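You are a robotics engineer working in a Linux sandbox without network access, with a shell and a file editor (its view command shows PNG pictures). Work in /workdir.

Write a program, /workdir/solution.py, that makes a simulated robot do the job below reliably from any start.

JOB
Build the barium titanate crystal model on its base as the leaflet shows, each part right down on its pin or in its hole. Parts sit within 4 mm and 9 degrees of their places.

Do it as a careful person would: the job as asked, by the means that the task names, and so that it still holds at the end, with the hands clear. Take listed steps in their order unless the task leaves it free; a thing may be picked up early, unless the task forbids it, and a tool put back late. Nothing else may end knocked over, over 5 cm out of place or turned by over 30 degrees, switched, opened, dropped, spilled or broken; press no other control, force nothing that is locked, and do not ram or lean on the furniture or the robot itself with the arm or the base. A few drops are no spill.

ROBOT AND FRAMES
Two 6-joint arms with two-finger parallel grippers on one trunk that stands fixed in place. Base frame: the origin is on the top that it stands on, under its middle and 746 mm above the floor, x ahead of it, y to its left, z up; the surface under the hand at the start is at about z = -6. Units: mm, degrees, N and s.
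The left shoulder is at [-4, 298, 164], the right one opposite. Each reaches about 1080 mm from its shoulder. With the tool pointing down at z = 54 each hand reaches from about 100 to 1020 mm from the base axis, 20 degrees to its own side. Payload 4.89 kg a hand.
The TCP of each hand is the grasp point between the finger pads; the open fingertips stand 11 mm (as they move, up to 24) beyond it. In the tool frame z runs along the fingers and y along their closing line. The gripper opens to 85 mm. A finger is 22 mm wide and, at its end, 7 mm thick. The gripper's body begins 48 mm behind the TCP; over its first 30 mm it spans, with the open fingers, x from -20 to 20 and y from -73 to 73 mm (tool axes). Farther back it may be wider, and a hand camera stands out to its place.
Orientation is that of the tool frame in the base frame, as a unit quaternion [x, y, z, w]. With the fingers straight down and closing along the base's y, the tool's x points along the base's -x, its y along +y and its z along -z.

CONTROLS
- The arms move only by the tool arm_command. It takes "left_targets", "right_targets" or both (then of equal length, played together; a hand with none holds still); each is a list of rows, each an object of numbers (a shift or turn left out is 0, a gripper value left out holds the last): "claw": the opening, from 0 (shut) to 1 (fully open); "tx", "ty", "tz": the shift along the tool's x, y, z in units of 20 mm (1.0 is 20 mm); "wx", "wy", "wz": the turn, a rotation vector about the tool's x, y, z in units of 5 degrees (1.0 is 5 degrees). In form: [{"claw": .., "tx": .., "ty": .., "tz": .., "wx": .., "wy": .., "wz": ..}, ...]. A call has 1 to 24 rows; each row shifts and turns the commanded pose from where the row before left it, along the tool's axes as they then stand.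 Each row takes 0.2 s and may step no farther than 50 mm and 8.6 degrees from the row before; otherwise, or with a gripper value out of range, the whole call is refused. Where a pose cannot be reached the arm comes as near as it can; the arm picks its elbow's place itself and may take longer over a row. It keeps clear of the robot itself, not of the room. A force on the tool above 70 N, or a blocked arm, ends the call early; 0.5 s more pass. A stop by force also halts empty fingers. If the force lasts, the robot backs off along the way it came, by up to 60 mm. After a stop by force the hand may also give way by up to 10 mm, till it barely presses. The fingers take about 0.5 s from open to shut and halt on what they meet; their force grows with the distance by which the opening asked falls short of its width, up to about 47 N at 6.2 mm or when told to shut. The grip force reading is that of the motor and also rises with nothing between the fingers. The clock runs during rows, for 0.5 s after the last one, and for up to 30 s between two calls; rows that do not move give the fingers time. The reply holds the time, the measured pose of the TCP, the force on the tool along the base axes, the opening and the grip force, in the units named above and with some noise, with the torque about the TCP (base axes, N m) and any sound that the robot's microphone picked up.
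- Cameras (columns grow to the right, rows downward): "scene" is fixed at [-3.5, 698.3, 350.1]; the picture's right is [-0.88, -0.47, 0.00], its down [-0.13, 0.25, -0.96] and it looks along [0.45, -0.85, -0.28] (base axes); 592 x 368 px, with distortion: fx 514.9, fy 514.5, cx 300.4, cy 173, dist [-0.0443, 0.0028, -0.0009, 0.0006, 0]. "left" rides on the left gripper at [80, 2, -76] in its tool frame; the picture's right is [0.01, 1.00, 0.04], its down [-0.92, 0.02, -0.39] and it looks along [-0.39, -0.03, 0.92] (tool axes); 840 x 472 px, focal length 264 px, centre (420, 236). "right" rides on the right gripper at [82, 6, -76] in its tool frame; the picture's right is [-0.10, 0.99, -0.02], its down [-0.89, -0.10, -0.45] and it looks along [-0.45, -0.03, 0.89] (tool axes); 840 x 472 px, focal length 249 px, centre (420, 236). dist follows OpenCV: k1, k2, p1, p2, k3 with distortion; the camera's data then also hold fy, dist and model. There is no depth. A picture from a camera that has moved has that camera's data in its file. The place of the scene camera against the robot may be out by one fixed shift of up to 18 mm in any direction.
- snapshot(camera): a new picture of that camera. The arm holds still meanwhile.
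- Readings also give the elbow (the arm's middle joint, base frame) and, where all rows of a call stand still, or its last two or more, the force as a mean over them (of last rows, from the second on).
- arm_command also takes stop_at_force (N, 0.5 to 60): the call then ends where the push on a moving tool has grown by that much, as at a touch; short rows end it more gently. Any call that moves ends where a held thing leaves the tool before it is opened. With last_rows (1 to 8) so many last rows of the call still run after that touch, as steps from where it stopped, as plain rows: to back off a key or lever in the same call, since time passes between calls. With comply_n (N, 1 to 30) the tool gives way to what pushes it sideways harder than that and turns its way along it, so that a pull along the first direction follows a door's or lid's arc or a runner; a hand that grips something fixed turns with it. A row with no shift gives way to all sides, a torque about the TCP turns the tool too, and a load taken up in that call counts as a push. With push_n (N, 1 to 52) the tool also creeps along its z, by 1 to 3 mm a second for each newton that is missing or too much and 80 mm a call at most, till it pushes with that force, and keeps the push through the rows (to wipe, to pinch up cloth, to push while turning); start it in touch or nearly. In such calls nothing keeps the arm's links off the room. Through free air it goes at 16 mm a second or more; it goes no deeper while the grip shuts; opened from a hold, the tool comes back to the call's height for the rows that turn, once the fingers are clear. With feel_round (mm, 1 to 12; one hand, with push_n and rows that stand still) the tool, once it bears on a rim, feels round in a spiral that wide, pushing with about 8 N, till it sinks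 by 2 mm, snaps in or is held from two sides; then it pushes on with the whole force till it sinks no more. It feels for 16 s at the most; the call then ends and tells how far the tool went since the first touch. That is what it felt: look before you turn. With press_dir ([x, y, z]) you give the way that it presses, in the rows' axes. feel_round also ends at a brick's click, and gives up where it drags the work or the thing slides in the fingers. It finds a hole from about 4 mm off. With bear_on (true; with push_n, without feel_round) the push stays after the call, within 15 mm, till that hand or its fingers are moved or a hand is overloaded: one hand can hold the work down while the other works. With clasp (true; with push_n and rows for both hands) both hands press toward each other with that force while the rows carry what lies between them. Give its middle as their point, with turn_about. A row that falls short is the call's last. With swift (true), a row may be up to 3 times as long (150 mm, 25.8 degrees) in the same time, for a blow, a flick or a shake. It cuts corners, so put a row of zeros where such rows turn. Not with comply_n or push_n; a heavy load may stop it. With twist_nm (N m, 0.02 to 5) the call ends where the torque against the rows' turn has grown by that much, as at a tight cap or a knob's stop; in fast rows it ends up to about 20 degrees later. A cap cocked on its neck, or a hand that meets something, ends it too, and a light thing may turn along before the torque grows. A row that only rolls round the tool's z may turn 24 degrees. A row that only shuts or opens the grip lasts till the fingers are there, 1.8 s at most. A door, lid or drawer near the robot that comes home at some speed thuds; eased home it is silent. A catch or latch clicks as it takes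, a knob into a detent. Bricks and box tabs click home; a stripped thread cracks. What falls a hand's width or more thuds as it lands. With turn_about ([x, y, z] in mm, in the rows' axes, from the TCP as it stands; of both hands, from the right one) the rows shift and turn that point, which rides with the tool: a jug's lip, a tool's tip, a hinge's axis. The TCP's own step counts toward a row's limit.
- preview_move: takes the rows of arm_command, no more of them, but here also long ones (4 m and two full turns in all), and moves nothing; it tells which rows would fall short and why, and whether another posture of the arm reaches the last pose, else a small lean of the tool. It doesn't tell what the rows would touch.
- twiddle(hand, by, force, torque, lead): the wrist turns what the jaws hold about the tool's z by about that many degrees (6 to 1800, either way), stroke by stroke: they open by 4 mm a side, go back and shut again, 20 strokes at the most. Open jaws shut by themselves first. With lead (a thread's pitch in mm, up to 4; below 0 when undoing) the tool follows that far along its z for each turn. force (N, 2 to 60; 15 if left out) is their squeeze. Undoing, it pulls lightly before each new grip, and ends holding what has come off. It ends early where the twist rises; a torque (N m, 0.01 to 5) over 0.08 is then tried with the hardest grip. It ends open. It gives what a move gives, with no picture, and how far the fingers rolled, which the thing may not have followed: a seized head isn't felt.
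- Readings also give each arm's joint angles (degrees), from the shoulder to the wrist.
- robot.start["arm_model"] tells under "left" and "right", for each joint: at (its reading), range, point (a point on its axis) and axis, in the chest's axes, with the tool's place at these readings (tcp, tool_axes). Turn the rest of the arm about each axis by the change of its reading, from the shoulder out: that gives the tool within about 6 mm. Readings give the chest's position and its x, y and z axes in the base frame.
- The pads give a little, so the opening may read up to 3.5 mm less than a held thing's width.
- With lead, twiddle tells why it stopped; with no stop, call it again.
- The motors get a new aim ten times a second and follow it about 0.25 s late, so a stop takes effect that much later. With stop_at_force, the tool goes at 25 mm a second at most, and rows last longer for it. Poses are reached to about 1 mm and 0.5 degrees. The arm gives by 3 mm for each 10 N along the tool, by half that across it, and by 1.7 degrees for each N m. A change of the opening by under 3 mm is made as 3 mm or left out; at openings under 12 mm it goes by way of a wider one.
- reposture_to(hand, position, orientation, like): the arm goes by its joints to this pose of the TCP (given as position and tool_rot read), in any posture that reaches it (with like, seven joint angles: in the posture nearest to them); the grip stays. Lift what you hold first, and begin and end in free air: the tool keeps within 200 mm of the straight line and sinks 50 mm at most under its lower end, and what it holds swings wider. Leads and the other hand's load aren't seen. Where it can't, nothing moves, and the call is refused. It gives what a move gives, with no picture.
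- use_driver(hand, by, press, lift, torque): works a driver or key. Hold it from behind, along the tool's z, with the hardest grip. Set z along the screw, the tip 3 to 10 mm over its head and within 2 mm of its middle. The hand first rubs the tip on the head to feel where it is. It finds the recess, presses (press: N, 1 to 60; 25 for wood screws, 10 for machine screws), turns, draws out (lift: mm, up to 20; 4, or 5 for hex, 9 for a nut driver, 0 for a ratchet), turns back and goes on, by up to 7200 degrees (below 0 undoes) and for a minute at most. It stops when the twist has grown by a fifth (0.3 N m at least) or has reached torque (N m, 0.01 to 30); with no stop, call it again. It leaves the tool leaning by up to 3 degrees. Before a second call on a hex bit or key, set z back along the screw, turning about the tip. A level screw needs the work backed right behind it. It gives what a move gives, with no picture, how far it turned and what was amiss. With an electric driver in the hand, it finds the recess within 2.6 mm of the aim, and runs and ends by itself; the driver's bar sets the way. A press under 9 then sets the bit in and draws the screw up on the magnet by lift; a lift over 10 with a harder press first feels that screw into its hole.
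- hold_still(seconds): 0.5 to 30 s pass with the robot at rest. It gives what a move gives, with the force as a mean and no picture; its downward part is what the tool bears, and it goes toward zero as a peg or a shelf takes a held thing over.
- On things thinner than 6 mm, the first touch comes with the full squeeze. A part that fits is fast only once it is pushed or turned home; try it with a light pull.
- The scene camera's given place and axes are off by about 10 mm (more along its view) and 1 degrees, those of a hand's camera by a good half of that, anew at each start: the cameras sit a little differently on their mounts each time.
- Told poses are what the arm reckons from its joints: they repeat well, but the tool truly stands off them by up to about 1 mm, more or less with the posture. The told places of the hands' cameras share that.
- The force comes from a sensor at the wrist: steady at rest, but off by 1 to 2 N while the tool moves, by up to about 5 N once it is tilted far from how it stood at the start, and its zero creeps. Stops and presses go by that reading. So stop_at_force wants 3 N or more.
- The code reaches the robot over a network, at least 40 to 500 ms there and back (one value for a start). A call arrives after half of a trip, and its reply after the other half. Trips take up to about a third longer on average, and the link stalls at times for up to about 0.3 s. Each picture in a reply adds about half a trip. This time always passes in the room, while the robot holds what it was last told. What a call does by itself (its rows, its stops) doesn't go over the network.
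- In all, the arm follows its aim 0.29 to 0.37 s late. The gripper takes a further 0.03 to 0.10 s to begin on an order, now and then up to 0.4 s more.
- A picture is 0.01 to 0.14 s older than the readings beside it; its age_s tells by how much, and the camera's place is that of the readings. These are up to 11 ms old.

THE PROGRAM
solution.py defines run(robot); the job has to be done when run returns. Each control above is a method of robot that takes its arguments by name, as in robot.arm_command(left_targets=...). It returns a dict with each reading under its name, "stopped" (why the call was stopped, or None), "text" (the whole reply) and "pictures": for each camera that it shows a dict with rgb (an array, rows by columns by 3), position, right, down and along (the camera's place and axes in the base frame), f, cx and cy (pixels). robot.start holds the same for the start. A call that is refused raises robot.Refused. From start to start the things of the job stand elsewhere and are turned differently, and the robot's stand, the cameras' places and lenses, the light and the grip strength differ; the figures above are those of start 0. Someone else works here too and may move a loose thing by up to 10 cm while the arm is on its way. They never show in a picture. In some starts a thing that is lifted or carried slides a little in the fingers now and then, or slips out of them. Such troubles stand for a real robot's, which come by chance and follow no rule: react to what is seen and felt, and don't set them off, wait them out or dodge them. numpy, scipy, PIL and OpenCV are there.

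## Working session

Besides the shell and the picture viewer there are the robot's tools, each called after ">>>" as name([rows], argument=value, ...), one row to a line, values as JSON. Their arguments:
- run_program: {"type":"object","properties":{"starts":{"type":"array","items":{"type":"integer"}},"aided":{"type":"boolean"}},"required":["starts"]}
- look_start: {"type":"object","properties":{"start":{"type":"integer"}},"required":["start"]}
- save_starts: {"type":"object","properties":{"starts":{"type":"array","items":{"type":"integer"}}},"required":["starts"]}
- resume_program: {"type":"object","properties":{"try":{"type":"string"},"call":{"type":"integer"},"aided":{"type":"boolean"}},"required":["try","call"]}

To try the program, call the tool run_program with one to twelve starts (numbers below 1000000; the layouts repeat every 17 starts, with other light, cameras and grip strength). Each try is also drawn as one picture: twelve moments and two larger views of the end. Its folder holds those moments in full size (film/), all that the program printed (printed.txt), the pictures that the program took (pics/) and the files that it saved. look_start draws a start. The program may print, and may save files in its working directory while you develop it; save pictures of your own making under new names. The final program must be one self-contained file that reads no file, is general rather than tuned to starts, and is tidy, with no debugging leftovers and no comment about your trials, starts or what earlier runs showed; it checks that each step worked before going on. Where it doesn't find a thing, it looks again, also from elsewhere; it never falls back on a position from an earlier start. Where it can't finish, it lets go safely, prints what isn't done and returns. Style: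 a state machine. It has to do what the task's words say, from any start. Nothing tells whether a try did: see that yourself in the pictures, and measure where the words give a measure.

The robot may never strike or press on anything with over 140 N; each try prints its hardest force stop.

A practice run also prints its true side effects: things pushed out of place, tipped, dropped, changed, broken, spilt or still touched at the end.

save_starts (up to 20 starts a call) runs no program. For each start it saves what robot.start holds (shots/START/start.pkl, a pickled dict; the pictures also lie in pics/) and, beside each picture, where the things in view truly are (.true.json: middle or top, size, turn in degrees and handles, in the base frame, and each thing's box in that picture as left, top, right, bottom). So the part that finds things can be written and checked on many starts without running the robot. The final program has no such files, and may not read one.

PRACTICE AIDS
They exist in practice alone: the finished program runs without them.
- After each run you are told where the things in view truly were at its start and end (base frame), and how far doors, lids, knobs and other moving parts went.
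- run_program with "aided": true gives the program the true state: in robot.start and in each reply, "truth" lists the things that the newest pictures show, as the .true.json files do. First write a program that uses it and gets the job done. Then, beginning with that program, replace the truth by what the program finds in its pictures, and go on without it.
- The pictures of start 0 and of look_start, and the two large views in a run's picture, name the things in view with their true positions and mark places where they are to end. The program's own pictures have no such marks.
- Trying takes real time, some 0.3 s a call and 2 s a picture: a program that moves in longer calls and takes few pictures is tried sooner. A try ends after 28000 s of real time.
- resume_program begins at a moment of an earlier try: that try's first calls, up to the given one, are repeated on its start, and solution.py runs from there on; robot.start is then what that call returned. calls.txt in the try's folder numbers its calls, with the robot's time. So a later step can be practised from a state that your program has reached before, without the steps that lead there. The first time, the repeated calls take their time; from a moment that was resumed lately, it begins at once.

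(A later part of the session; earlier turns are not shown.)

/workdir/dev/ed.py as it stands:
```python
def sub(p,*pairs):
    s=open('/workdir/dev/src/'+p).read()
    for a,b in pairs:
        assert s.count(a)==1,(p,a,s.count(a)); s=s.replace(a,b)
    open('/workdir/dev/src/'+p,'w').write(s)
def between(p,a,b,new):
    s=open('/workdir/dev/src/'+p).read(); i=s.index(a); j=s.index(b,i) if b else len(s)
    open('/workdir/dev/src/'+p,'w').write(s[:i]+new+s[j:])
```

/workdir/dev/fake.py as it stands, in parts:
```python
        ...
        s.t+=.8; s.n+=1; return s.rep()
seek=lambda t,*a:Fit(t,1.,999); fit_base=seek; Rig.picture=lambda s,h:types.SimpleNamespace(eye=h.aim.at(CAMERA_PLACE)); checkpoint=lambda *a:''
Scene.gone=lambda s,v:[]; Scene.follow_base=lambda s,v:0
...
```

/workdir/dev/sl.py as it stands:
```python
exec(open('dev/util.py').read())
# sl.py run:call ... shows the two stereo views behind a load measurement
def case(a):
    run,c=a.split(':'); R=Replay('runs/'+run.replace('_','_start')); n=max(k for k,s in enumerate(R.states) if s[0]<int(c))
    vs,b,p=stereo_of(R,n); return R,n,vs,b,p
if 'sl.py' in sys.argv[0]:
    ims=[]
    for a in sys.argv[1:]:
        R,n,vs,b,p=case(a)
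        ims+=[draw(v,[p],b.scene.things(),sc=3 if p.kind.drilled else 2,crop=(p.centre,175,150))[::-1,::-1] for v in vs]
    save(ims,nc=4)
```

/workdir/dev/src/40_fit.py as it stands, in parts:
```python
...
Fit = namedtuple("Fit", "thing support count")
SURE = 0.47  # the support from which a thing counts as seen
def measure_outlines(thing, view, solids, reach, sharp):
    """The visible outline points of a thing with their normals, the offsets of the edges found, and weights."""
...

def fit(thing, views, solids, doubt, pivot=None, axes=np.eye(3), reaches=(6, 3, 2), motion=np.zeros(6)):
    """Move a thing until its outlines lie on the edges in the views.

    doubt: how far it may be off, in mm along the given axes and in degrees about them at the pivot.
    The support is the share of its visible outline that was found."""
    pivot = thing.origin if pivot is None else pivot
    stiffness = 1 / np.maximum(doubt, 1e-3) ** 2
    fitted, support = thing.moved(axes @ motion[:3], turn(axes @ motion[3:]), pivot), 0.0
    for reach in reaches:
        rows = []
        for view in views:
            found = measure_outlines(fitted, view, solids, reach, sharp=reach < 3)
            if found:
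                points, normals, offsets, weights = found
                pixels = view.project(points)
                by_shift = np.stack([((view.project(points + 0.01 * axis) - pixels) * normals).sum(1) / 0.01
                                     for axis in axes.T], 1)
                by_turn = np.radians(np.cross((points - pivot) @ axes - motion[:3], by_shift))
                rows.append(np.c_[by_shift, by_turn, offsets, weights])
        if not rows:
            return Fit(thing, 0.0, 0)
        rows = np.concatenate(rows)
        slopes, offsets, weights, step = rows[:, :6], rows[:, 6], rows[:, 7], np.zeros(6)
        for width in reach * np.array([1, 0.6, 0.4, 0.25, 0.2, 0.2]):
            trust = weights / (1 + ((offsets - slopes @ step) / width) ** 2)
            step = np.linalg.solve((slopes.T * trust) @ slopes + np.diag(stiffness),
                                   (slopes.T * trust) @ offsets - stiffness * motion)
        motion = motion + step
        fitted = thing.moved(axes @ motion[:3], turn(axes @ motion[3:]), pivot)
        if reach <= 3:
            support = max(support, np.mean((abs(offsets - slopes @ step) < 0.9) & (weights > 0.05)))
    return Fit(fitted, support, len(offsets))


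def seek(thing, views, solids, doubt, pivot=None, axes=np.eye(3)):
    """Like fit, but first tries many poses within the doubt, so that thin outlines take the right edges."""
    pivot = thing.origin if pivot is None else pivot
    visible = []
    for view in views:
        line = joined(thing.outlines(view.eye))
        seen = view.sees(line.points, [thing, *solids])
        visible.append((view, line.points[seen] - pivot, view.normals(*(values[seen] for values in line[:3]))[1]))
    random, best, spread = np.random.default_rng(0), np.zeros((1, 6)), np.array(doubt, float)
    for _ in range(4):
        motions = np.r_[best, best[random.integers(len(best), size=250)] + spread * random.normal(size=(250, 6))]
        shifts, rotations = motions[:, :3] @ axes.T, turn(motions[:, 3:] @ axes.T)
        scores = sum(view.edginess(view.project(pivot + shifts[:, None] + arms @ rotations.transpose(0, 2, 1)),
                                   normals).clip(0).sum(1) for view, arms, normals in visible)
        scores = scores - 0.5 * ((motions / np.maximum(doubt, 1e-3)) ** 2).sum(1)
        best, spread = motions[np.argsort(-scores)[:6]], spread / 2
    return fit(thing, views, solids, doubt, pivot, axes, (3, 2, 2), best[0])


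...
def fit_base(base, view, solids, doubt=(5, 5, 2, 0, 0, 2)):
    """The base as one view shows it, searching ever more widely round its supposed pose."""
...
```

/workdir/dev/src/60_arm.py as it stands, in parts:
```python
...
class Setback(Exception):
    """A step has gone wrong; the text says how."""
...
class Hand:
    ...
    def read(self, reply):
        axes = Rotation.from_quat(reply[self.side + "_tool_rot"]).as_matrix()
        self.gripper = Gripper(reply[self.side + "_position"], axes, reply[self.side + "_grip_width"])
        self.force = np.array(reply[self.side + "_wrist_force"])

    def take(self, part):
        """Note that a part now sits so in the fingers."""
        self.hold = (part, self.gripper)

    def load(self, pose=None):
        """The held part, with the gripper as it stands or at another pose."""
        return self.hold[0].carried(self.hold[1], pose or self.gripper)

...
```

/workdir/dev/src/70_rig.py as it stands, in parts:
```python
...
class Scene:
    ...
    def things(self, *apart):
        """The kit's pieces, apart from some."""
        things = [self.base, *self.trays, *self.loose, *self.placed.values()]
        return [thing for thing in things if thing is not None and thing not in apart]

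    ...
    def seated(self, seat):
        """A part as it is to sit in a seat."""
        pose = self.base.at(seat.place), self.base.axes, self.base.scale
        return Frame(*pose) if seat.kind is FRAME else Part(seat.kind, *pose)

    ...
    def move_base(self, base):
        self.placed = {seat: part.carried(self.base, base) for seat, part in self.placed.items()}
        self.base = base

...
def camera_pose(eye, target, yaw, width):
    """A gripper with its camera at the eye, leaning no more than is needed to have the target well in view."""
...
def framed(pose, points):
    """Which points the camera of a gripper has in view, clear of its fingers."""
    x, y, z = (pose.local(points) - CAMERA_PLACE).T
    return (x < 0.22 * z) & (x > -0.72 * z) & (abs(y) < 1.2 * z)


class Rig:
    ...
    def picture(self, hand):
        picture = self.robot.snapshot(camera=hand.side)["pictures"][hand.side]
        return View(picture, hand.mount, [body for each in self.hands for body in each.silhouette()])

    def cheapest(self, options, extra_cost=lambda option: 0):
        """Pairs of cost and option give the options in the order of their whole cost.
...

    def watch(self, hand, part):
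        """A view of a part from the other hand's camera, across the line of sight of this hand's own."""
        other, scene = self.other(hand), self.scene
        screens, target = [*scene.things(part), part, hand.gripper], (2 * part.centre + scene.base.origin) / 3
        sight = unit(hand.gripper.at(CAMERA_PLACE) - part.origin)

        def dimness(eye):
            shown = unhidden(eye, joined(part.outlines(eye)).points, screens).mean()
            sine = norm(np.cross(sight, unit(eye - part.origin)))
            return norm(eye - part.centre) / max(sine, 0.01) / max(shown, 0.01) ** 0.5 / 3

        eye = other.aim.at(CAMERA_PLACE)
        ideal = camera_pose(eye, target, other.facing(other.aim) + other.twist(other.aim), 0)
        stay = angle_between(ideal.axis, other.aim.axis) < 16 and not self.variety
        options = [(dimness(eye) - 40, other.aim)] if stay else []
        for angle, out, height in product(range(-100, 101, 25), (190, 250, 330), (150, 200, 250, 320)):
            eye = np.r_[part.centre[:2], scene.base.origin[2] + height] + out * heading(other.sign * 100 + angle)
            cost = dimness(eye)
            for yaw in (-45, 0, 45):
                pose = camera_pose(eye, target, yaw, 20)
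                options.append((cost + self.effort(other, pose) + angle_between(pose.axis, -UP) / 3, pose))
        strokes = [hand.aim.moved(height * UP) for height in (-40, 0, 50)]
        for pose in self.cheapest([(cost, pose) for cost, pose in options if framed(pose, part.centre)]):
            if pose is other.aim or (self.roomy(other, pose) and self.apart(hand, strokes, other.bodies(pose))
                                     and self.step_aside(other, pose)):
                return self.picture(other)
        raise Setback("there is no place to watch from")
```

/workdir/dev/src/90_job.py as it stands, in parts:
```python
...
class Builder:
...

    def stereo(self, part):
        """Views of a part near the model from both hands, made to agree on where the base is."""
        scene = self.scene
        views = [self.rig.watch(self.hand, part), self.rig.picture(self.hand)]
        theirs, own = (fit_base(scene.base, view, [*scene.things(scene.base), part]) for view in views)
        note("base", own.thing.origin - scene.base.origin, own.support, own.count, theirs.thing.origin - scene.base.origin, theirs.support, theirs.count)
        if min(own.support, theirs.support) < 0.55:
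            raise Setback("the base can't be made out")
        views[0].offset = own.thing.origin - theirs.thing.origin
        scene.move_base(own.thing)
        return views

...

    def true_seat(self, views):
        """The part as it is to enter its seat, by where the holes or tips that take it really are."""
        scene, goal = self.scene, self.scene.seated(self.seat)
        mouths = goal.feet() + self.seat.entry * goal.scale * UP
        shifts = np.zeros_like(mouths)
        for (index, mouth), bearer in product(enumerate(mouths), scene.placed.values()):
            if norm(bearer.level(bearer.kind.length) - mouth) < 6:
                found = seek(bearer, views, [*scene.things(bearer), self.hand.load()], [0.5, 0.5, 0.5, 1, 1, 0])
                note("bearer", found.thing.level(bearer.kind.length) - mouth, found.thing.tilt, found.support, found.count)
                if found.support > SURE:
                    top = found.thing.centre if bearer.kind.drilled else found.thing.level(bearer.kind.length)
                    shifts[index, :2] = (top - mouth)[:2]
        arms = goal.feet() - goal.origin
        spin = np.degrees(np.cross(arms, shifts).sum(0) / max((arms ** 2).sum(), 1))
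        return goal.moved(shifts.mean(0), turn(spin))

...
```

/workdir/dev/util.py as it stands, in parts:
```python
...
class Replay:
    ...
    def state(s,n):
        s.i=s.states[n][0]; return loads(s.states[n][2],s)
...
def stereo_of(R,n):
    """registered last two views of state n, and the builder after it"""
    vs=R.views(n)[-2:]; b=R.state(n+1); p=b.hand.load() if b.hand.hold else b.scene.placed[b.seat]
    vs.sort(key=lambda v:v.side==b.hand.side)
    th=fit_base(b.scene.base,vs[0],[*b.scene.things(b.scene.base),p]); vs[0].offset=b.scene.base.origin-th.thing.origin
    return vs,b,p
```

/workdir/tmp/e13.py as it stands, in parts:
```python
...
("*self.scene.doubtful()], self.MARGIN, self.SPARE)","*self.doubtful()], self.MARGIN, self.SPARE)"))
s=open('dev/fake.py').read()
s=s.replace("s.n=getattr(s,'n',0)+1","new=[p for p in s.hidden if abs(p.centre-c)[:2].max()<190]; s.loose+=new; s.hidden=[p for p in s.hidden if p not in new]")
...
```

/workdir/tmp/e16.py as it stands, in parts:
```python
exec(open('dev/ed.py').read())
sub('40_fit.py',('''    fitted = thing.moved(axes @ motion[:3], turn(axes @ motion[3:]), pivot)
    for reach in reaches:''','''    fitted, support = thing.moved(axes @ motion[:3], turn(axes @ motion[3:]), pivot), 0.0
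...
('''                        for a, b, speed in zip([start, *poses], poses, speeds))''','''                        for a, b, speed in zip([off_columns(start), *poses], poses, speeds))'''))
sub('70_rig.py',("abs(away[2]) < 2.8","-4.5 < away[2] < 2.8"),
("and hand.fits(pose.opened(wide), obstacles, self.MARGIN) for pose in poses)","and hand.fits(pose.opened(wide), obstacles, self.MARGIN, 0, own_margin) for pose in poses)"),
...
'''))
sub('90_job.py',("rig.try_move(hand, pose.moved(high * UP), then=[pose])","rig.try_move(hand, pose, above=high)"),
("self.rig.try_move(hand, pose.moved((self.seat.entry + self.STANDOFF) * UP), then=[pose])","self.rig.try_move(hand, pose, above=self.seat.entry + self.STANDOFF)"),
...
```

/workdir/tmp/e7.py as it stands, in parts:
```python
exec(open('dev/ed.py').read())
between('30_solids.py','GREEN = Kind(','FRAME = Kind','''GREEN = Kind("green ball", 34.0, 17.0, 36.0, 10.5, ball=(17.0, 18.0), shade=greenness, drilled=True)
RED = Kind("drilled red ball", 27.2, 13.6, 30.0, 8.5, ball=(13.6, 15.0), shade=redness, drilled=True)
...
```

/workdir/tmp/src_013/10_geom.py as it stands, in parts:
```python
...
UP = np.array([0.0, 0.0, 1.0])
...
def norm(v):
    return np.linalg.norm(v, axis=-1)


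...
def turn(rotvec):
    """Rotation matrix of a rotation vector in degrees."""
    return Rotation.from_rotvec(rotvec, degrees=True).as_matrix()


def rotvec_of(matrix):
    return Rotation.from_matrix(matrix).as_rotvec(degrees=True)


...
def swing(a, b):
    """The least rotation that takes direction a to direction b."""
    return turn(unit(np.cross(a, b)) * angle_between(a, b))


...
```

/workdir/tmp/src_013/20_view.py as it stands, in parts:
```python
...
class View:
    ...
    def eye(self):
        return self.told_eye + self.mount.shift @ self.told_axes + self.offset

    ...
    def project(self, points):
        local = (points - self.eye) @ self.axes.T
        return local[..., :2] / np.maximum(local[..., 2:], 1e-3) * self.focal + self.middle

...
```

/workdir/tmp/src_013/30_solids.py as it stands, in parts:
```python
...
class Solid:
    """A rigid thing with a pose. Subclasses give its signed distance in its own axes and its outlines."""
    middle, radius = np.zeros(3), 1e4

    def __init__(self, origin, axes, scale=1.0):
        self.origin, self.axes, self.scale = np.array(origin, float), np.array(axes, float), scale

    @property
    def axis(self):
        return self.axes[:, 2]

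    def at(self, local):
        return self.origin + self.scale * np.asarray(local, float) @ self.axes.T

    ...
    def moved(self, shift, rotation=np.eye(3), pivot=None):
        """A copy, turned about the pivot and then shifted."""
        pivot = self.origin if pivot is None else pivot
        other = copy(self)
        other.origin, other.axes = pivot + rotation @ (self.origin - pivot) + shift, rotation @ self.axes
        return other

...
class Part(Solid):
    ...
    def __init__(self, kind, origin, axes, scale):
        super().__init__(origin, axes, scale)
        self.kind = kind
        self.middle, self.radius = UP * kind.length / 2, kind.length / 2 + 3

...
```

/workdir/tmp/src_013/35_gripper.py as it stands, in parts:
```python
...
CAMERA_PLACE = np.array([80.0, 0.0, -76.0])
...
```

```bash
cd /workdir && cat > tmp/e17.py <<'EOF'
exec(open('dev/ed.py').read())
between('40_fit.py','def fit(thing','def seek(','''def fit(thing, views, solids, doubt, pivot=None, axes=np.eye(3), reaches=(6, 3, 2), motion=np.zeros(6)):
    """Move a thing until its outlines lie on the edges in the views, in each of which it may look a little swollen.

    doubt: how far it may be off, in mm along the given axes and in degrees about them at the pivot.
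    The support is the share of its visible outline that was found."""
    pivot = thing.origin if pivot is None else pivot
    stiffness = 1 / np.maximum(np.r_[doubt, [thing.swell] * len(views)], 1e-3) ** 2
    fitted, support = thing.moved(axes @ motion[:3], turn(axes @ motion[3:]), pivot), 0.0
    for reach in reaches:
        rows = []
        for view, by_swell in zip(views, np.eye(len(views))):
            found = measure_outlines(fitted, view, solids, reach, sharp=reach < 3)
            if found:
                points, normals, offsets, weights = found
                pixels = view.project(points)
                by_shift = np.stack([((view.project(points + 0.01 * axis) - pixels) * normals).sum(1) / 0.01
                                     for axis in axes.T], 1)
                by_turn = np.radians(np.cross((points - pivot) @ axes - motion[:3], by_shift))
                rows.append(np.c_[by_shift, by_turn, np.tile(by_swell, (len(points), 1)), offsets, weights])
        if not rows:
            return Fit(thing, 0.0, 0)
        rows = np.concatenate(rows)
        slopes, offsets, weights, step = rows[:, :-2], rows[:, -2], rows[:, -1], np.zeros(len(stiffness))
        for width in reach * np.array([1, 0.6, 0.4, 0.25, 0.2, 0.2]):
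            trust = weights / (1 + ((offsets - slopes @ step) / width) ** 2)
            step = np.linalg.solve((slopes.T * trust) @ slopes + np.diag(stiffness),
                                   (slopes.T * trust) @ offsets - stiffness * np.pad(motion, (0, len(views))))
        motion = motion + step[:6]
        fitted = thing.moved(axes @ motion[:3], turn(axes @ motion[3:]), pivot)
        if reach <= 3:
            support = max(support, np.mean((abs(offsets - slopes @ step) < 0.9) & (weights > 0.05)))
    return Fit(fitted, support, len(offsets))


''')
sub('30_solids.py',("    middle, radius = np.zeros(3), 1e4\n","    middle, radius = np.zeros(3), 1e4\n    swell = 0.0  # pixels by which shading and blur may move its whole outline in or out\n"),
("        self.kind = kind\n","        self.kind, self.swell = kind, 0.5 * kind.drilled\n"))
sub('70_rig.py',("    def watch(self, hand, part):","    def watch(self, hand, part, elsewhere=False):"),
('''        eye = other.aim.at(CAMERA_PLACE)
        ideal = camera_pose(eye, target,''','''        present = other.aim.at(CAMERA_PLACE)
        ideal = camera_pose(present, target,'''),
("options = [(dimness(eye) - 40, other.aim)]","options = [(dimness(present) - 40, other.aim)]"),
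('''        for pose in self.cheapest([(cost, pose) for cost, pose in options if framed(pose, part.centre)]):
''','''        options = [(cost + 200 * (elsewhere and norm(pose.at(CAMERA_PLACE) - present) < 130), pose)
                   for cost, pose in options if framed(pose, part.centre)]
        for pose in self.cheapest(options):
'''))
between('90_job.py','    def stereo(self','    def true_seat','''    def stereo(self, part, elsewhere=False):
        """Views of a part near the model from both hands, made to agree on where the base is."""
        scene = self.scene
        views = [self.rig.watch(self.hand, part, elsewhere), self.rig.picture(self.hand)]
        theirs, own = (fit_base(scene.base, view, [*scene.things(scene.base), part]) for view in views)
        note("base", own.thing.origin - scene.base.origin, own.support, own.count, theirs.thing.origin - scene.base.origin, theirs.support, theirs.count)
        if min(own.support, theirs.support) < 0.55:
            raise Setback("the base can't be made out")
        views[0].offset = own.thing.origin - theirs.thing.origin
        scene.move_base(own.thing)
        return views

    def see_load(self, *guesses):
        """Measure how the part sits in the fingers, in which it may have slid. Gives the views."""
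        hand, part, solids = self.hand, self.hand.load(), self.scene.things()
        views, axes, pads = self.stereo(part), hand.gripper.axes, hand.gripper.at(10 * UP)

        def merit(found):
            return found.support * found.count / (found.count + 20)

        def best_of(starts, doubt):
            return max((seek(start, views, solids, doubt, pads, axes) for start in starts), key=merit)

        if part.kind.drilled:
            guesses += (fit(part, views, solids, [5, 0.5, 5, 0, 0, 0], pads, axes, (14, 7, 3)).thing,)
        found = best_of([part, *guesses], [1.5, 0.5, 1.5, 1, 2, 1])
        if found.support < 0.58 or self.attempts:
            note("poor", found.support)
            views = views[:1] + self.stereo(part, elsewhere=True)
            slid = [part.moved(axes @ [aside, 0, along], turn(angle * axes[:, 1]), pads)
                    for along in range(-42, 19, 12) for aside in (-5, 5)
                    for angle in ((0,) if part.kind.drilled else (0, -15, 15, -32, 32))]
            found = best_of([part, *guesses], [1.5, 0.5, 1.5, 1, 2, 1])
            other = best_of([best_of(slid, [3, 0.7, 5, 2, 7, 2]).thing], [1, 0.5, 1, 1, 1.5, 1])
            found = other if merit(other) > merit(found) + 0.05 else found
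        note("load", (found.thing.origin - part.origin) @ hand.gripper.axes, rotvec_of(swing(part.axis, found.thing.axis)) @ hand.gripper.axes, found.support, found.count)
        if found.support < SURE:
            raise Setback(f"the {part.kind.name} can't be made out in the fingers")
        hand.take(found.thing)
        return views

''')
s=open('dev/fake.py').read().replace("fit_base=seek;","fit_base=fit=seek;"); open('dev/fake.py','w').write(s)
EOF
python tmp/e17.py; cat > tmp/t.py <<'EOF'
exec(open('dev/sl.py').read())
note=lambda *a:0
for run in sys.argv[1:]:
    R=Replay('runs/013_start'+run); E={}
    for n,s in enumerate(R.states):
        if s[1]=='INSERT' and R.states[n+1][1]=='RELEASE':
            b0=R.state(n)
            if not b0.seat.kind.drilled: continue
            vs,b,p=stereo_of(R,n); b.attempts=0; b.stereo=lambda p,elsewhere=0:vs
            for sw in (0,.5,1.):
                b.hand.hold=b0.hand.hold; b.hand.hold[0].swell=sw
                b.see_load(); E.setdefault((b.seat.kind.name[0],sw),[]).append((b.hand.load().centre-b.scene.seated(b.seat).centre)@b.hand.gripper.axes)
    print(run,*('%s %s'%(k,np.sqrt(np.mean(np.square(v),0))) for k,v in E.items()))
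EOF
(python tmp/t.py 118 120 123 > tmp/o1.txt 2>&1 & python tmp/t.py 126 127 117 > tmp/o2.txt 2>&1; wait); cat tmp/o1.txt tmp/o2.txt
```

```text
118 ('d', 0) [0.92 0.98 0.16] ('d', 0.5) [0.92 1.09 0.12] ('d', 1.0) [0.83 1.07 0.08] ('g', 0) [0.8  0.39 0.23] ('g', 0.5) [0.78 0.41 0.36] ('g', 1.0) [0.79 0.4  0.37]
120 ('d', 0) [1.07 0.82 0.52] ('d', 0.5) [1.15 0.82 0.51] ('d', 1.0) [1.24 0.83 0.42] ('g', 0) [0.74 0.69 0.61] ('g', 0.5) [0.73 0.69 0.6 ] ('g', 1.0) [0.72 0.7  0.59]
123 ('d', 0) [0.79 0.84 0.68] ('d', 0.5) [0.74 0.74 0.71] ('d', 1.0) [0.71 0.69 0.72] ('g', 0) [1.09 0.35 0.5 ] ('g', 0.5) [0.81 0.36 0.5 ] ('g', 1.0) [0.79 0.35 0.35]
126 ('d', 0) [0.13 0.49 0.14] ('d', 0.5) [0.14 0.52 0.15] ('d', 1.0) [0.12 0.52 0.24] ('g', 0) [0.92 0.84 0.39] ('g', 0.5) [0.75 0.85 0.29] ('g', 1.0) [0.71 0.85 0.34]
127 ('d', 0) [0.73 0.17 1.35] ('d', 0.5) [0.74 0.23 1.48] ('d', 1.0) [0.81 0.21 1.49] ('g', 0) [0.6  0.68 0.56] ('g', 0.5) [0.61 0.66 0.67] ('g', 1.0) [0.49 0.67 0.7 ]
117 ('d', 0) [0.1  0.12 0.14] ('d', 0.5) [0.06 0.01 0.13] ('d', 1.0) [0.38 0.04 0.22] ('g', 0) [0.86 0.16 0.7 ] ('g', 0.5) [0.5  0.22 0.39] ('g', 1.0) [0.31 0.26 0.4 ]
```

```bash
cd /workdir && ls && ls dev dev/src && wc -l dev/src/*
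```

```text
dev
pics
runs
shots
solution.py
start0
tmp
dev:
base.py
build.py
cal0.py
cal1.py
devtail.py
ed.py
fake.py
hand0.py
mont.py
offs.py
rv.py
show6.py
sl.py
src
stats.py
t1.py
t10.py
t11.py
t12.py
t13.py
t14.py
t15.py
t16.py
t17.py
t18.py
t19.py
t2.py
t20.py
t3.py
t4.py
t5.py
t6.py
t7.py
t8.py
t9.py
util.py
v1.py

dev/src:
10_geom.py
20_view.py
30_solids.py
35_gripper.py
40_fit.py
50_find.py
60_arm.py
70_rig.py
80_grasp.py
90_job.py
   100 dev/src/10_geom.py
   142 dev/src/20_view.py
   300 dev/src/30_solids.py
    97 dev/src/35_gripper.py
   158 dev/src/40_fit.py
   308 dev/src/50_find.py
   166 dev/src/60_arm.py
   279 dev/src/70_rig.py
   125 dev/src/80_grasp.py
   352 dev/src/90_job.py
  2027 total
```

```bash
cd /workdir && cat dev/src/90_job*
```

```text
# ---------------------------------------------------------------- the job

class State(Enum):
    PREPARE = auto()
    SURVEY = auto()
    APPROACH = auto()
    GRASP = auto()
    CARRY = auto()
    ALIGN = auto()
    INSERT = auto()
    RELEASE = auto()
    LAY_DOWN = auto()
    RECOVER = auto()
    INSPECT = auto()
    FINISH = auto()
    DONE = auto()


class Builder:
    """The state machine. Each state is a method that does its step, checks it and names the next state."""
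    PATIENCE, TOUCH, PUSH, STANDOFF = 14, 5.0, 9.0, 20.0

    def __init__(self, robot):
        self.robot, self.scene = robot, Scene()
        self.rig = Rig(robot, self.scene)
        self.prepared, self.to_survey = False, []
        self.setbacks = self.attempts = self.inspections = 0
        self.seat = self.hand = self.plan = self.target = None

    def run(self):
        state = State.PREPARE
        while state is not State.DONE:
            note("==", state.name, len(self.scene.placed), checkpoint(self, state))
            try:
                state = getattr(self, state.name.lower())()
            except (Setback, self.robot.Refused, ValueError) as trouble:
                note("!!", trouble, traceback.format_exc() if isinstance(trouble, ValueError) else "")
                print(f"{state.name.lower()}: {trouble}")
                self.setbacks += 1
                state = State.DONE if state is State.FINISH else State.RECOVER
            self.rig.variety = 15.0 * np.clip(self.setbacks - 1, 0, 4)
            if self.setbacks > self.PATIENCE and state is not State.DONE:
                state = State.FINISH

    def prepare(self):
        """Find the base, the trays and the surroundings, and calibrate both cameras on the base."""
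        rig, scene = self.rig, self.scene
        for hand in rig.hands:
            rig.drive(hand, hand.leg(hand.aim, hand.aim.moved((350 - hand.aim.origin[2]) * UP).opened(MAX_WIDTH)))
        ahead, aside = ((340, -40), (420, -20), (340, 60))[self.setbacks % 3]
        for hand in rig.hands:
            post = Gripper([ahead, aside + 240 * hand.sign, 345], tool_axes(0, 8), MAX_WIDTH)
            rig.drive(hand, hand.leg(hand.aim, post))
        overviews = [rig.picture(hand) for hand in rig.hands]
        base, score = find_base(overviews, np.array([ahead, aside, 15.0]), 330, np.arange(0.9, 1.07, 0.04))
        if score < 0.6:
            raise Setback("the base is not to be seen")
        for overview in overviews:
            overview.mount.gains = plate_gains(base, [overview])
            overview.balance()
        for hand, overview in zip(rig.hands, overviews):
            self.lay_out(base, overviews)
            base = self.calibrate(hand, base, overview)
        self.lay_out(base, overviews)
        self.prepared, self.setbacks = True, 0
        self.search()
        return State.SURVEY

    def lay_out(self, base, overviews):
        scene = self.scene
        scene.base, scene.room = base, find_room(overviews, base)
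        beside = base.at(UP * (TRAY_HEIGHT - BASE_HEIGHT))
        scene.trays = [find_tray([view], beside + 290 * heading(side), 310, base.scale, [base])[0]
                       for side, view in zip((90, -90), overviews)]
        note("layout", base.origin, base.scale, [tray.origin for tray in scene.trays])

    def calibrate(self, hand, base, overview):
        views = [overview]
        for yaw, pitch, out in ((-70, -15, 30), (-25, 25, 40), (20, -25, 10), (70, 10, 50),
                                (40, 20, 20), (0, -20, -20), (-45, 0, 0), (0, 10, -10)):
            place = base.origin + out * heading(hand.sign * yaw) + 150 * UP
            pose = Gripper(place, tool_axes(hand.sign * yaw, pitch), MAX_WIDTH)
            if self.rig.roomy(hand, pose) and self.rig.try_move(hand, pose):
                views.append(self.rig.picture(hand))
            if len(views) > 4:
                found = calibrate(calibrate(base, views).thing, views)
                note("calibrated", found.support, found.count, found.thing.origin, found.thing.scale, hand.mount.error)
                if found.support > 0.85 and found.count > 4:
                    hand.mount.gains = plate_gains(found.thing, views)
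                    overview.balance()
                    return found.thing
        raise Setback(f"the {hand.side} camera can't be calibrated")

    def search(self, *places):
        """Plan to survey some places, and then the trays, the base and the mat for as long as a part is missing."""
        scene = self.scene
        mat = [scene.base.origin + [ahead, side * aside, 0]
               for ahead, aside in ((-200, 130), (190, 320), (0, 480)) for side in (1, -1)]
        spots = scene.ground([*places, *(tray.origin for tray in scene.trays), scene.base.origin, *mat])
        self.to_survey = [spot for index, spot in enumerate(spots) if (norm(spots[:index] - spot) > 40).all()]

    def survey(self):
        """Look at a place from all sides, and note the tray and the loose parts there."""
        scene, centre = self.scene, self.to_survey.pop(0)
        views = self.rig.look_around(centre, 30.0 * (self.setbacks % 3))
        if len(views) > 1:
            scene.review(views, centre)
        note(centre, len(views), [(type(t).__name__, round(bearing(t.axes[:, 0]))) for t in scene.trays], "lacking", [k.name for k in scene.lacking()], "tilted", *(f"{p.kind.name} {p.origin} {p.tilt:.1f};" for p in scene.loose if p.tilt > 4))
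        if not scene.lacking():
            self.to_survey = []
        return State.SURVEY if self.to_survey else State.APPROACH

    def can_seat(self, hand, part, pose):
        """Whether a part so gripped can go straight to its seat. A ball that has rolled is first set upright."""
        goal = self.scene.seated(self.seat)
        return (part.stands or not part.kind.drilled) and any(seatings(self.rig, hand, part, pose, goal))

    def approach(self):
        """Choose a part for the next seat, go over it and make sure that all is still as it was."""
        rig, scene = self.rig, self.scene
        self.seat = scene.next_seat()
        if self.seat is None:
            return State.INSPECT
        parts = [part for part in scene.loose if part.kind is self.seat.kind]
        for plan in islice(grasps(rig, parts, self.can_seat), 60):
            hand, part, pose = plan[:3]
            high = max(HOVER, scene.base.table + 175 - pose.origin[2])
            if rig.try_move(hand, pose, above=high):
                break
        else:
            scene.loose = [part for part in scene.loose if part not in parts or part.stands]
            self.search(*(part.centre for part in parts))
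            raise Setback(f"no {self.seat.kind.name} is within reach")
        self.hand = hand
        for height in [high, HOVER] if high > HOVER + 30 else [high]:
            if height != high:
                rig.drive(hand, hand.leg(hand.aim, pose.moved(height * UP)))
            view = rig.picture(hand)
            lean = 1.5 if part.stands and part.kind.shafts else 0.3
            found = seek(part, [view], scene.things(part), [2, 2, 0.3, lean, lean, 1], part.centre)
            note("sighted", part.kind.name, found.thing.centre - part.centre, found.support, found.count, tool_yaw(pose.axes), pose.axis, pose.width)
            gone = [part] if found.support < 0.33 else scene.gone(view) if self.setbacks < 2 else []
            if gone:
                if gone[0] is part and self.setbacks:
                    scene.loose.remove(part)
                self.search(gone[0].centre)
                raise Setback(f"a {gone[0].kind.name} is no longer where it was")
            pose = pose.carried(part, found.thing)
            scene.loose[scene.loose.index(part)] = part = found.thing
        self.plan = plan._replace(part=part, pose=pose)
        return State.GRASP

    def grasp(self):
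        """Come down round the part, shut the fingers and draw it straight up."""
        hand, part, pose, _, shallow = self.plan
        over, near, low = (pose.moved(height * UP) for height in (hand.aim.origin[2] - pose.origin[2] - 3, 12, -6))
        last = hand.leg(near, low, 1.3) if shallow else hand.leg(near, pose, 4)
        touched = not hand.follow([off_columns(over), *hand.leg(over, near, 20), *last], stop_at_force=self.TOUCH)
        if touched and hand.gripper.origin[2] > pose.origin[2] + 1.5:
            hand.rise(HOVER)
            self.search(part.centre)
            raise Setback(f"the fingers met something beside the {part.kind.name}")
        if touched:
            hand.rise(1.5 + max(hand.force[2], 0) * GIVE)
        hand.open_to(0)
        hand.take(head_up(part, hand.gripper))
        self.scene.loose.remove(part)
        self.attempts = 0
        self.check_hold()
        hand.go(hand.aim.moved(28 * (part.axis if part.stands and part.kind.shafts else UP)), 12)
        self.check_hold()
        return State.CARRY if self.can_seat(hand, hand.load(), hand.gripper) else State.LAY_DOWN

    def holding(self):
        hand = self.hand
        return bool(hand and hand.hold) and hand.gripper.width > 1.5

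    def check_hold(self):
        if not self.holding():
            raise Setback(f"the {self.seat.kind.name} is not in the fingers")

    def carry(self):
        """Bring the part over its seat."""
        hand = self.hand
        for pose in seatings(self.rig, hand, hand.load(), hand.gripper, self.scene.seated(self.seat)):
            if self.rig.try_move(hand, pose, above=self.seat.entry + self.STANDOFF):
                self.check_hold()
                return State.ALIGN
        return State.LAY_DOWN

    def stereo(self, part, elsewhere=False):
        """Views of a part near the model from both hands, made to agree on where the base is."""
        scene = self.scene
        views = [self.rig.watch(self.hand, part, elsewhere), self.rig.picture(self.hand)]
        theirs, own = (fit_base(scene.base, view, [*scene.things(scene.base), part]) for view in views)
        note("base", own.thing.origin - scene.base.origin, own.support, own.count, theirs.thing.origin - scene.base.origin, theirs.support, theirs.count)
        if min(own.support, theirs.support) < 0.55:
            raise Setback("the base can't be made out")
        views[0].offset = own.thing.origin - theirs.thing.origin
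        scene.move_base(own.thing)
        return views

    def see_load(self, *guesses):
        """Measure how the part sits in the fingers, in which it may have slid. Gives the views."""
        hand, part, solids = self.hand, self.hand.load(), self.scene.things()
        views, axes, pads = self.stereo(part), hand.gripper.axes, hand.gripper.at(10 * UP)

        def merit(found):
            return found.support * found.count / (found.count + 20)

        def best_of(starts, doubt):
            return max((seek(start, views, solids, doubt, pads, axes) for start in starts), key=merit)

        if part.kind.drilled:
            guesses += (fit(part, views, solids, [5, 0.5, 5, 0, 0, 0], pads, axes, (14, 7, 3)).thing,)
        found = best_of([part, *guesses], [1.5, 0.5, 1.5, 1, 2, 1])
        if found.support < 0.58 or self.attempts:
            note("poor", found.support)
            views = views[:1] + self.stereo(part, elsewhere=True)
            slid = [part.moved(axes @ [aside, 0, along], turn(angle * axes[:, 1]), pads)
                    for along in range(-42, 19, 12) for aside in (-5, 5)
                    for angle in ((0,) if part.kind.drilled else (0, -15, 15, -32, 32))]
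            found = best_of([part, *guesses], [1.5, 0.5, 1.5, 1, 2, 1])
            other = best_of([best_of(slid, [3, 0.7, 5, 2, 7, 2]).thing], [1, 0.5, 1, 1, 1.5, 1])
            found = other if merit(other) > merit(found) + 0.05 else found
        note("load", (found.thing.origin - part.origin) @ hand.gripper.axes, rotvec_of(swing(part.axis, found.thing.axis)) @ hand.gripper.axes, found.support, found.count)
        if found.support < SURE:
            raise Setback(f"the {part.kind.name} can't be made out in the fingers")
        hand.take(found.thing)
        return views

    def true_seat(self, views):
        """The part as it is to enter its seat, by where the holes or tips that take it really are."""
        scene, goal = self.scene, self.scene.seated(self.seat)
        mouths = goal.feet() + self.seat.entry * goal.scale * UP
        shifts = np.zeros_like(mouths)
        for (index, mouth), bearer in product(enumerate(mouths), scene.placed.values()):
            if norm(bearer.level(bearer.kind.length) - mouth) < 6:
                found = seek(bearer, views, [*scene.things(bearer), self.hand.load()], [0.5, 0.5, 0.5, 1, 1, 0])
                note("bearer", found.thing.level(bearer.kind.length) - mouth, found.thing.tilt, found.support, found.count)
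                if found.support > SURE:
                    top = found.thing.centre if bearer.kind.drilled else found.thing.level(bearer.kind.length)
                    shifts[index, :2] = (top - mouth)[:2]
        arms = goal.feet() - goal.origin
        spin = np.degrees(np.cross(arms, shifts).sum(0) / max((arms ** 2).sum(), 1))
        return goal.moved(shifts.mean(0), turn(spin))

    def align(self):
        """Measure part and seat, and work out the pose in which the one sits in the other."""
        hand = self.hand
        goal = self.true_seat(self.see_load())
        self.target = seating_pose(hand.load(), hand.gripper, goal)
        over = self.target.moved((self.seat.entry + self.STANDOFF) * UP)
        if norm(over.origin - hand.aim.origin) > 8 or hand.load().tilt > 6:
            raise Setback(f"the {goal.kind.name} is not over its seat")
        return State.INSERT

    def lower(self, target, entry):
        """Lower the held part gently until it bears. If it bears too high, feel round for the hole."""
        hand = self.hand
        over, near, under = (target.moved(height * UP) for height in (entry + 12, entry + 3, -3))
        hand.follow([*hand.leg(hand.aim, over, 10), near, *hand.leg(near, under, 2.2)], stop_at_force=self.PUSH)
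        note("depth0", hand.gripper.origin - target.origin)
        if entry and 2.5 < hand.gripper.origin[2] - target.origin[2] < entry + 4 and self.holding():
            hand.follow([hand.aim] * 2, push_n=self.PUSH * (1 + self.attempts), feel_round=3,
                        press_dir=(-UP @ hand.aim.axes).tolist())
            hand.track(1.0)
            note("depth", hand.gripper.origin - target.origin)
        self.check_hold()

    def insert(self):
        """Put the part into its seat, and see that it is right down."""
        self.lower(self.target, self.seat.entry)
        self.see_load(self.scene.seated(self.seat))
        if not self.scene.sits(self.hand.load(), self.seat):
            raise Setback(f"the {self.seat.kind.name} did not go right down")
        return State.RELEASE

    def let_go(self):
        hand = self.hand
        width, hand.hold = max(hand.gripper.width, self.plan.width), None
        hand.open_to(width + LET_GO)
        hand.rise(HOVER, 20)

    def release(self):
        """Let go, draw the hand up and see that the part has stayed."""
        scene, seat = self.scene, self.seat
        scene.placed[seat] = scene.seated(seat)
        self.let_go()
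        if not scene.shows(seat, self.stereo(scene.placed[seat])):
            scene.loose.append(scene.placed.pop(seat))
            self.search(scene.base.origin)
            raise Setback(f"the {seat.kind.name} is not seen in its seat")
        self.setbacks = 0
        return State.APPROACH

    def lay_down(self):
        """Leave the held part on a tray, upright if that can be done, or else on whatever is under it."""
        hand = self.hand
        for pose, entry in restings(self.rig, hand):
            if self.rig.try_move(hand, pose, above=entry + self.STANDOFF):
                self.lower(pose, entry)
                break
        else:
            hand.go(hand.aim.moved((self.scene.base.table - hand.aim.origin[2]) * UP), 3, stop_at_force=self.TOUCH)
        self.scene.loose.append(hand.load())
        self.search(hand.load().centre)
        self.let_go()
        self.setbacks += 1
        return State.SURVEY

    def recover(self):
        """Get clear after a setback, and pick the job up again."""
        hand = self.hand
        self.rig.pause()
        if not self.prepared:
            return State.PREPARE
        if self.holding():
            hand.rise(25)
            self.attempts += 1
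            return State.CARRY if self.attempts < 4 else State.LAY_DOWN
        if hand and hand.hold:
            self.search(hand.load().centre)
            hand.hold = None
            hand.rise(HOVER)
        return State.SURVEY if self.to_survey else State.APPROACH

    def inspect(self):
        """Look the finished model over, and go back to any part that is not in its seat."""
        scene = self.scene
        views = self.rig.look_around(scene.base.at(40 * UP))
        scene.follow_base(views)
        amiss = [seat for seat in SEATS if not scene.shows(seat, views)]
        for seat in amiss:
            scene.loose.append(scene.placed.pop(seat))
        self.inspections += 1
        self.search(scene.base.origin)
        return State.SURVEY if amiss and self.inspections < 3 else State.FINISH

    def finish(self):
        """Report, put down what is still held, and draw both hands clear."""
        missing = [seat.kind.name for seat in SEATS if seat not in self.scene.placed]
        print("Not fitted: " + ", ".join(missing) if missing else "The model is built.")
        if self.holding():
            self.lay_down()
        for hand in self.rig.hands:
            self.rig.withdraw(hand)
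        return State.DONE


def run(robot):
    Builder(robot).run()
```

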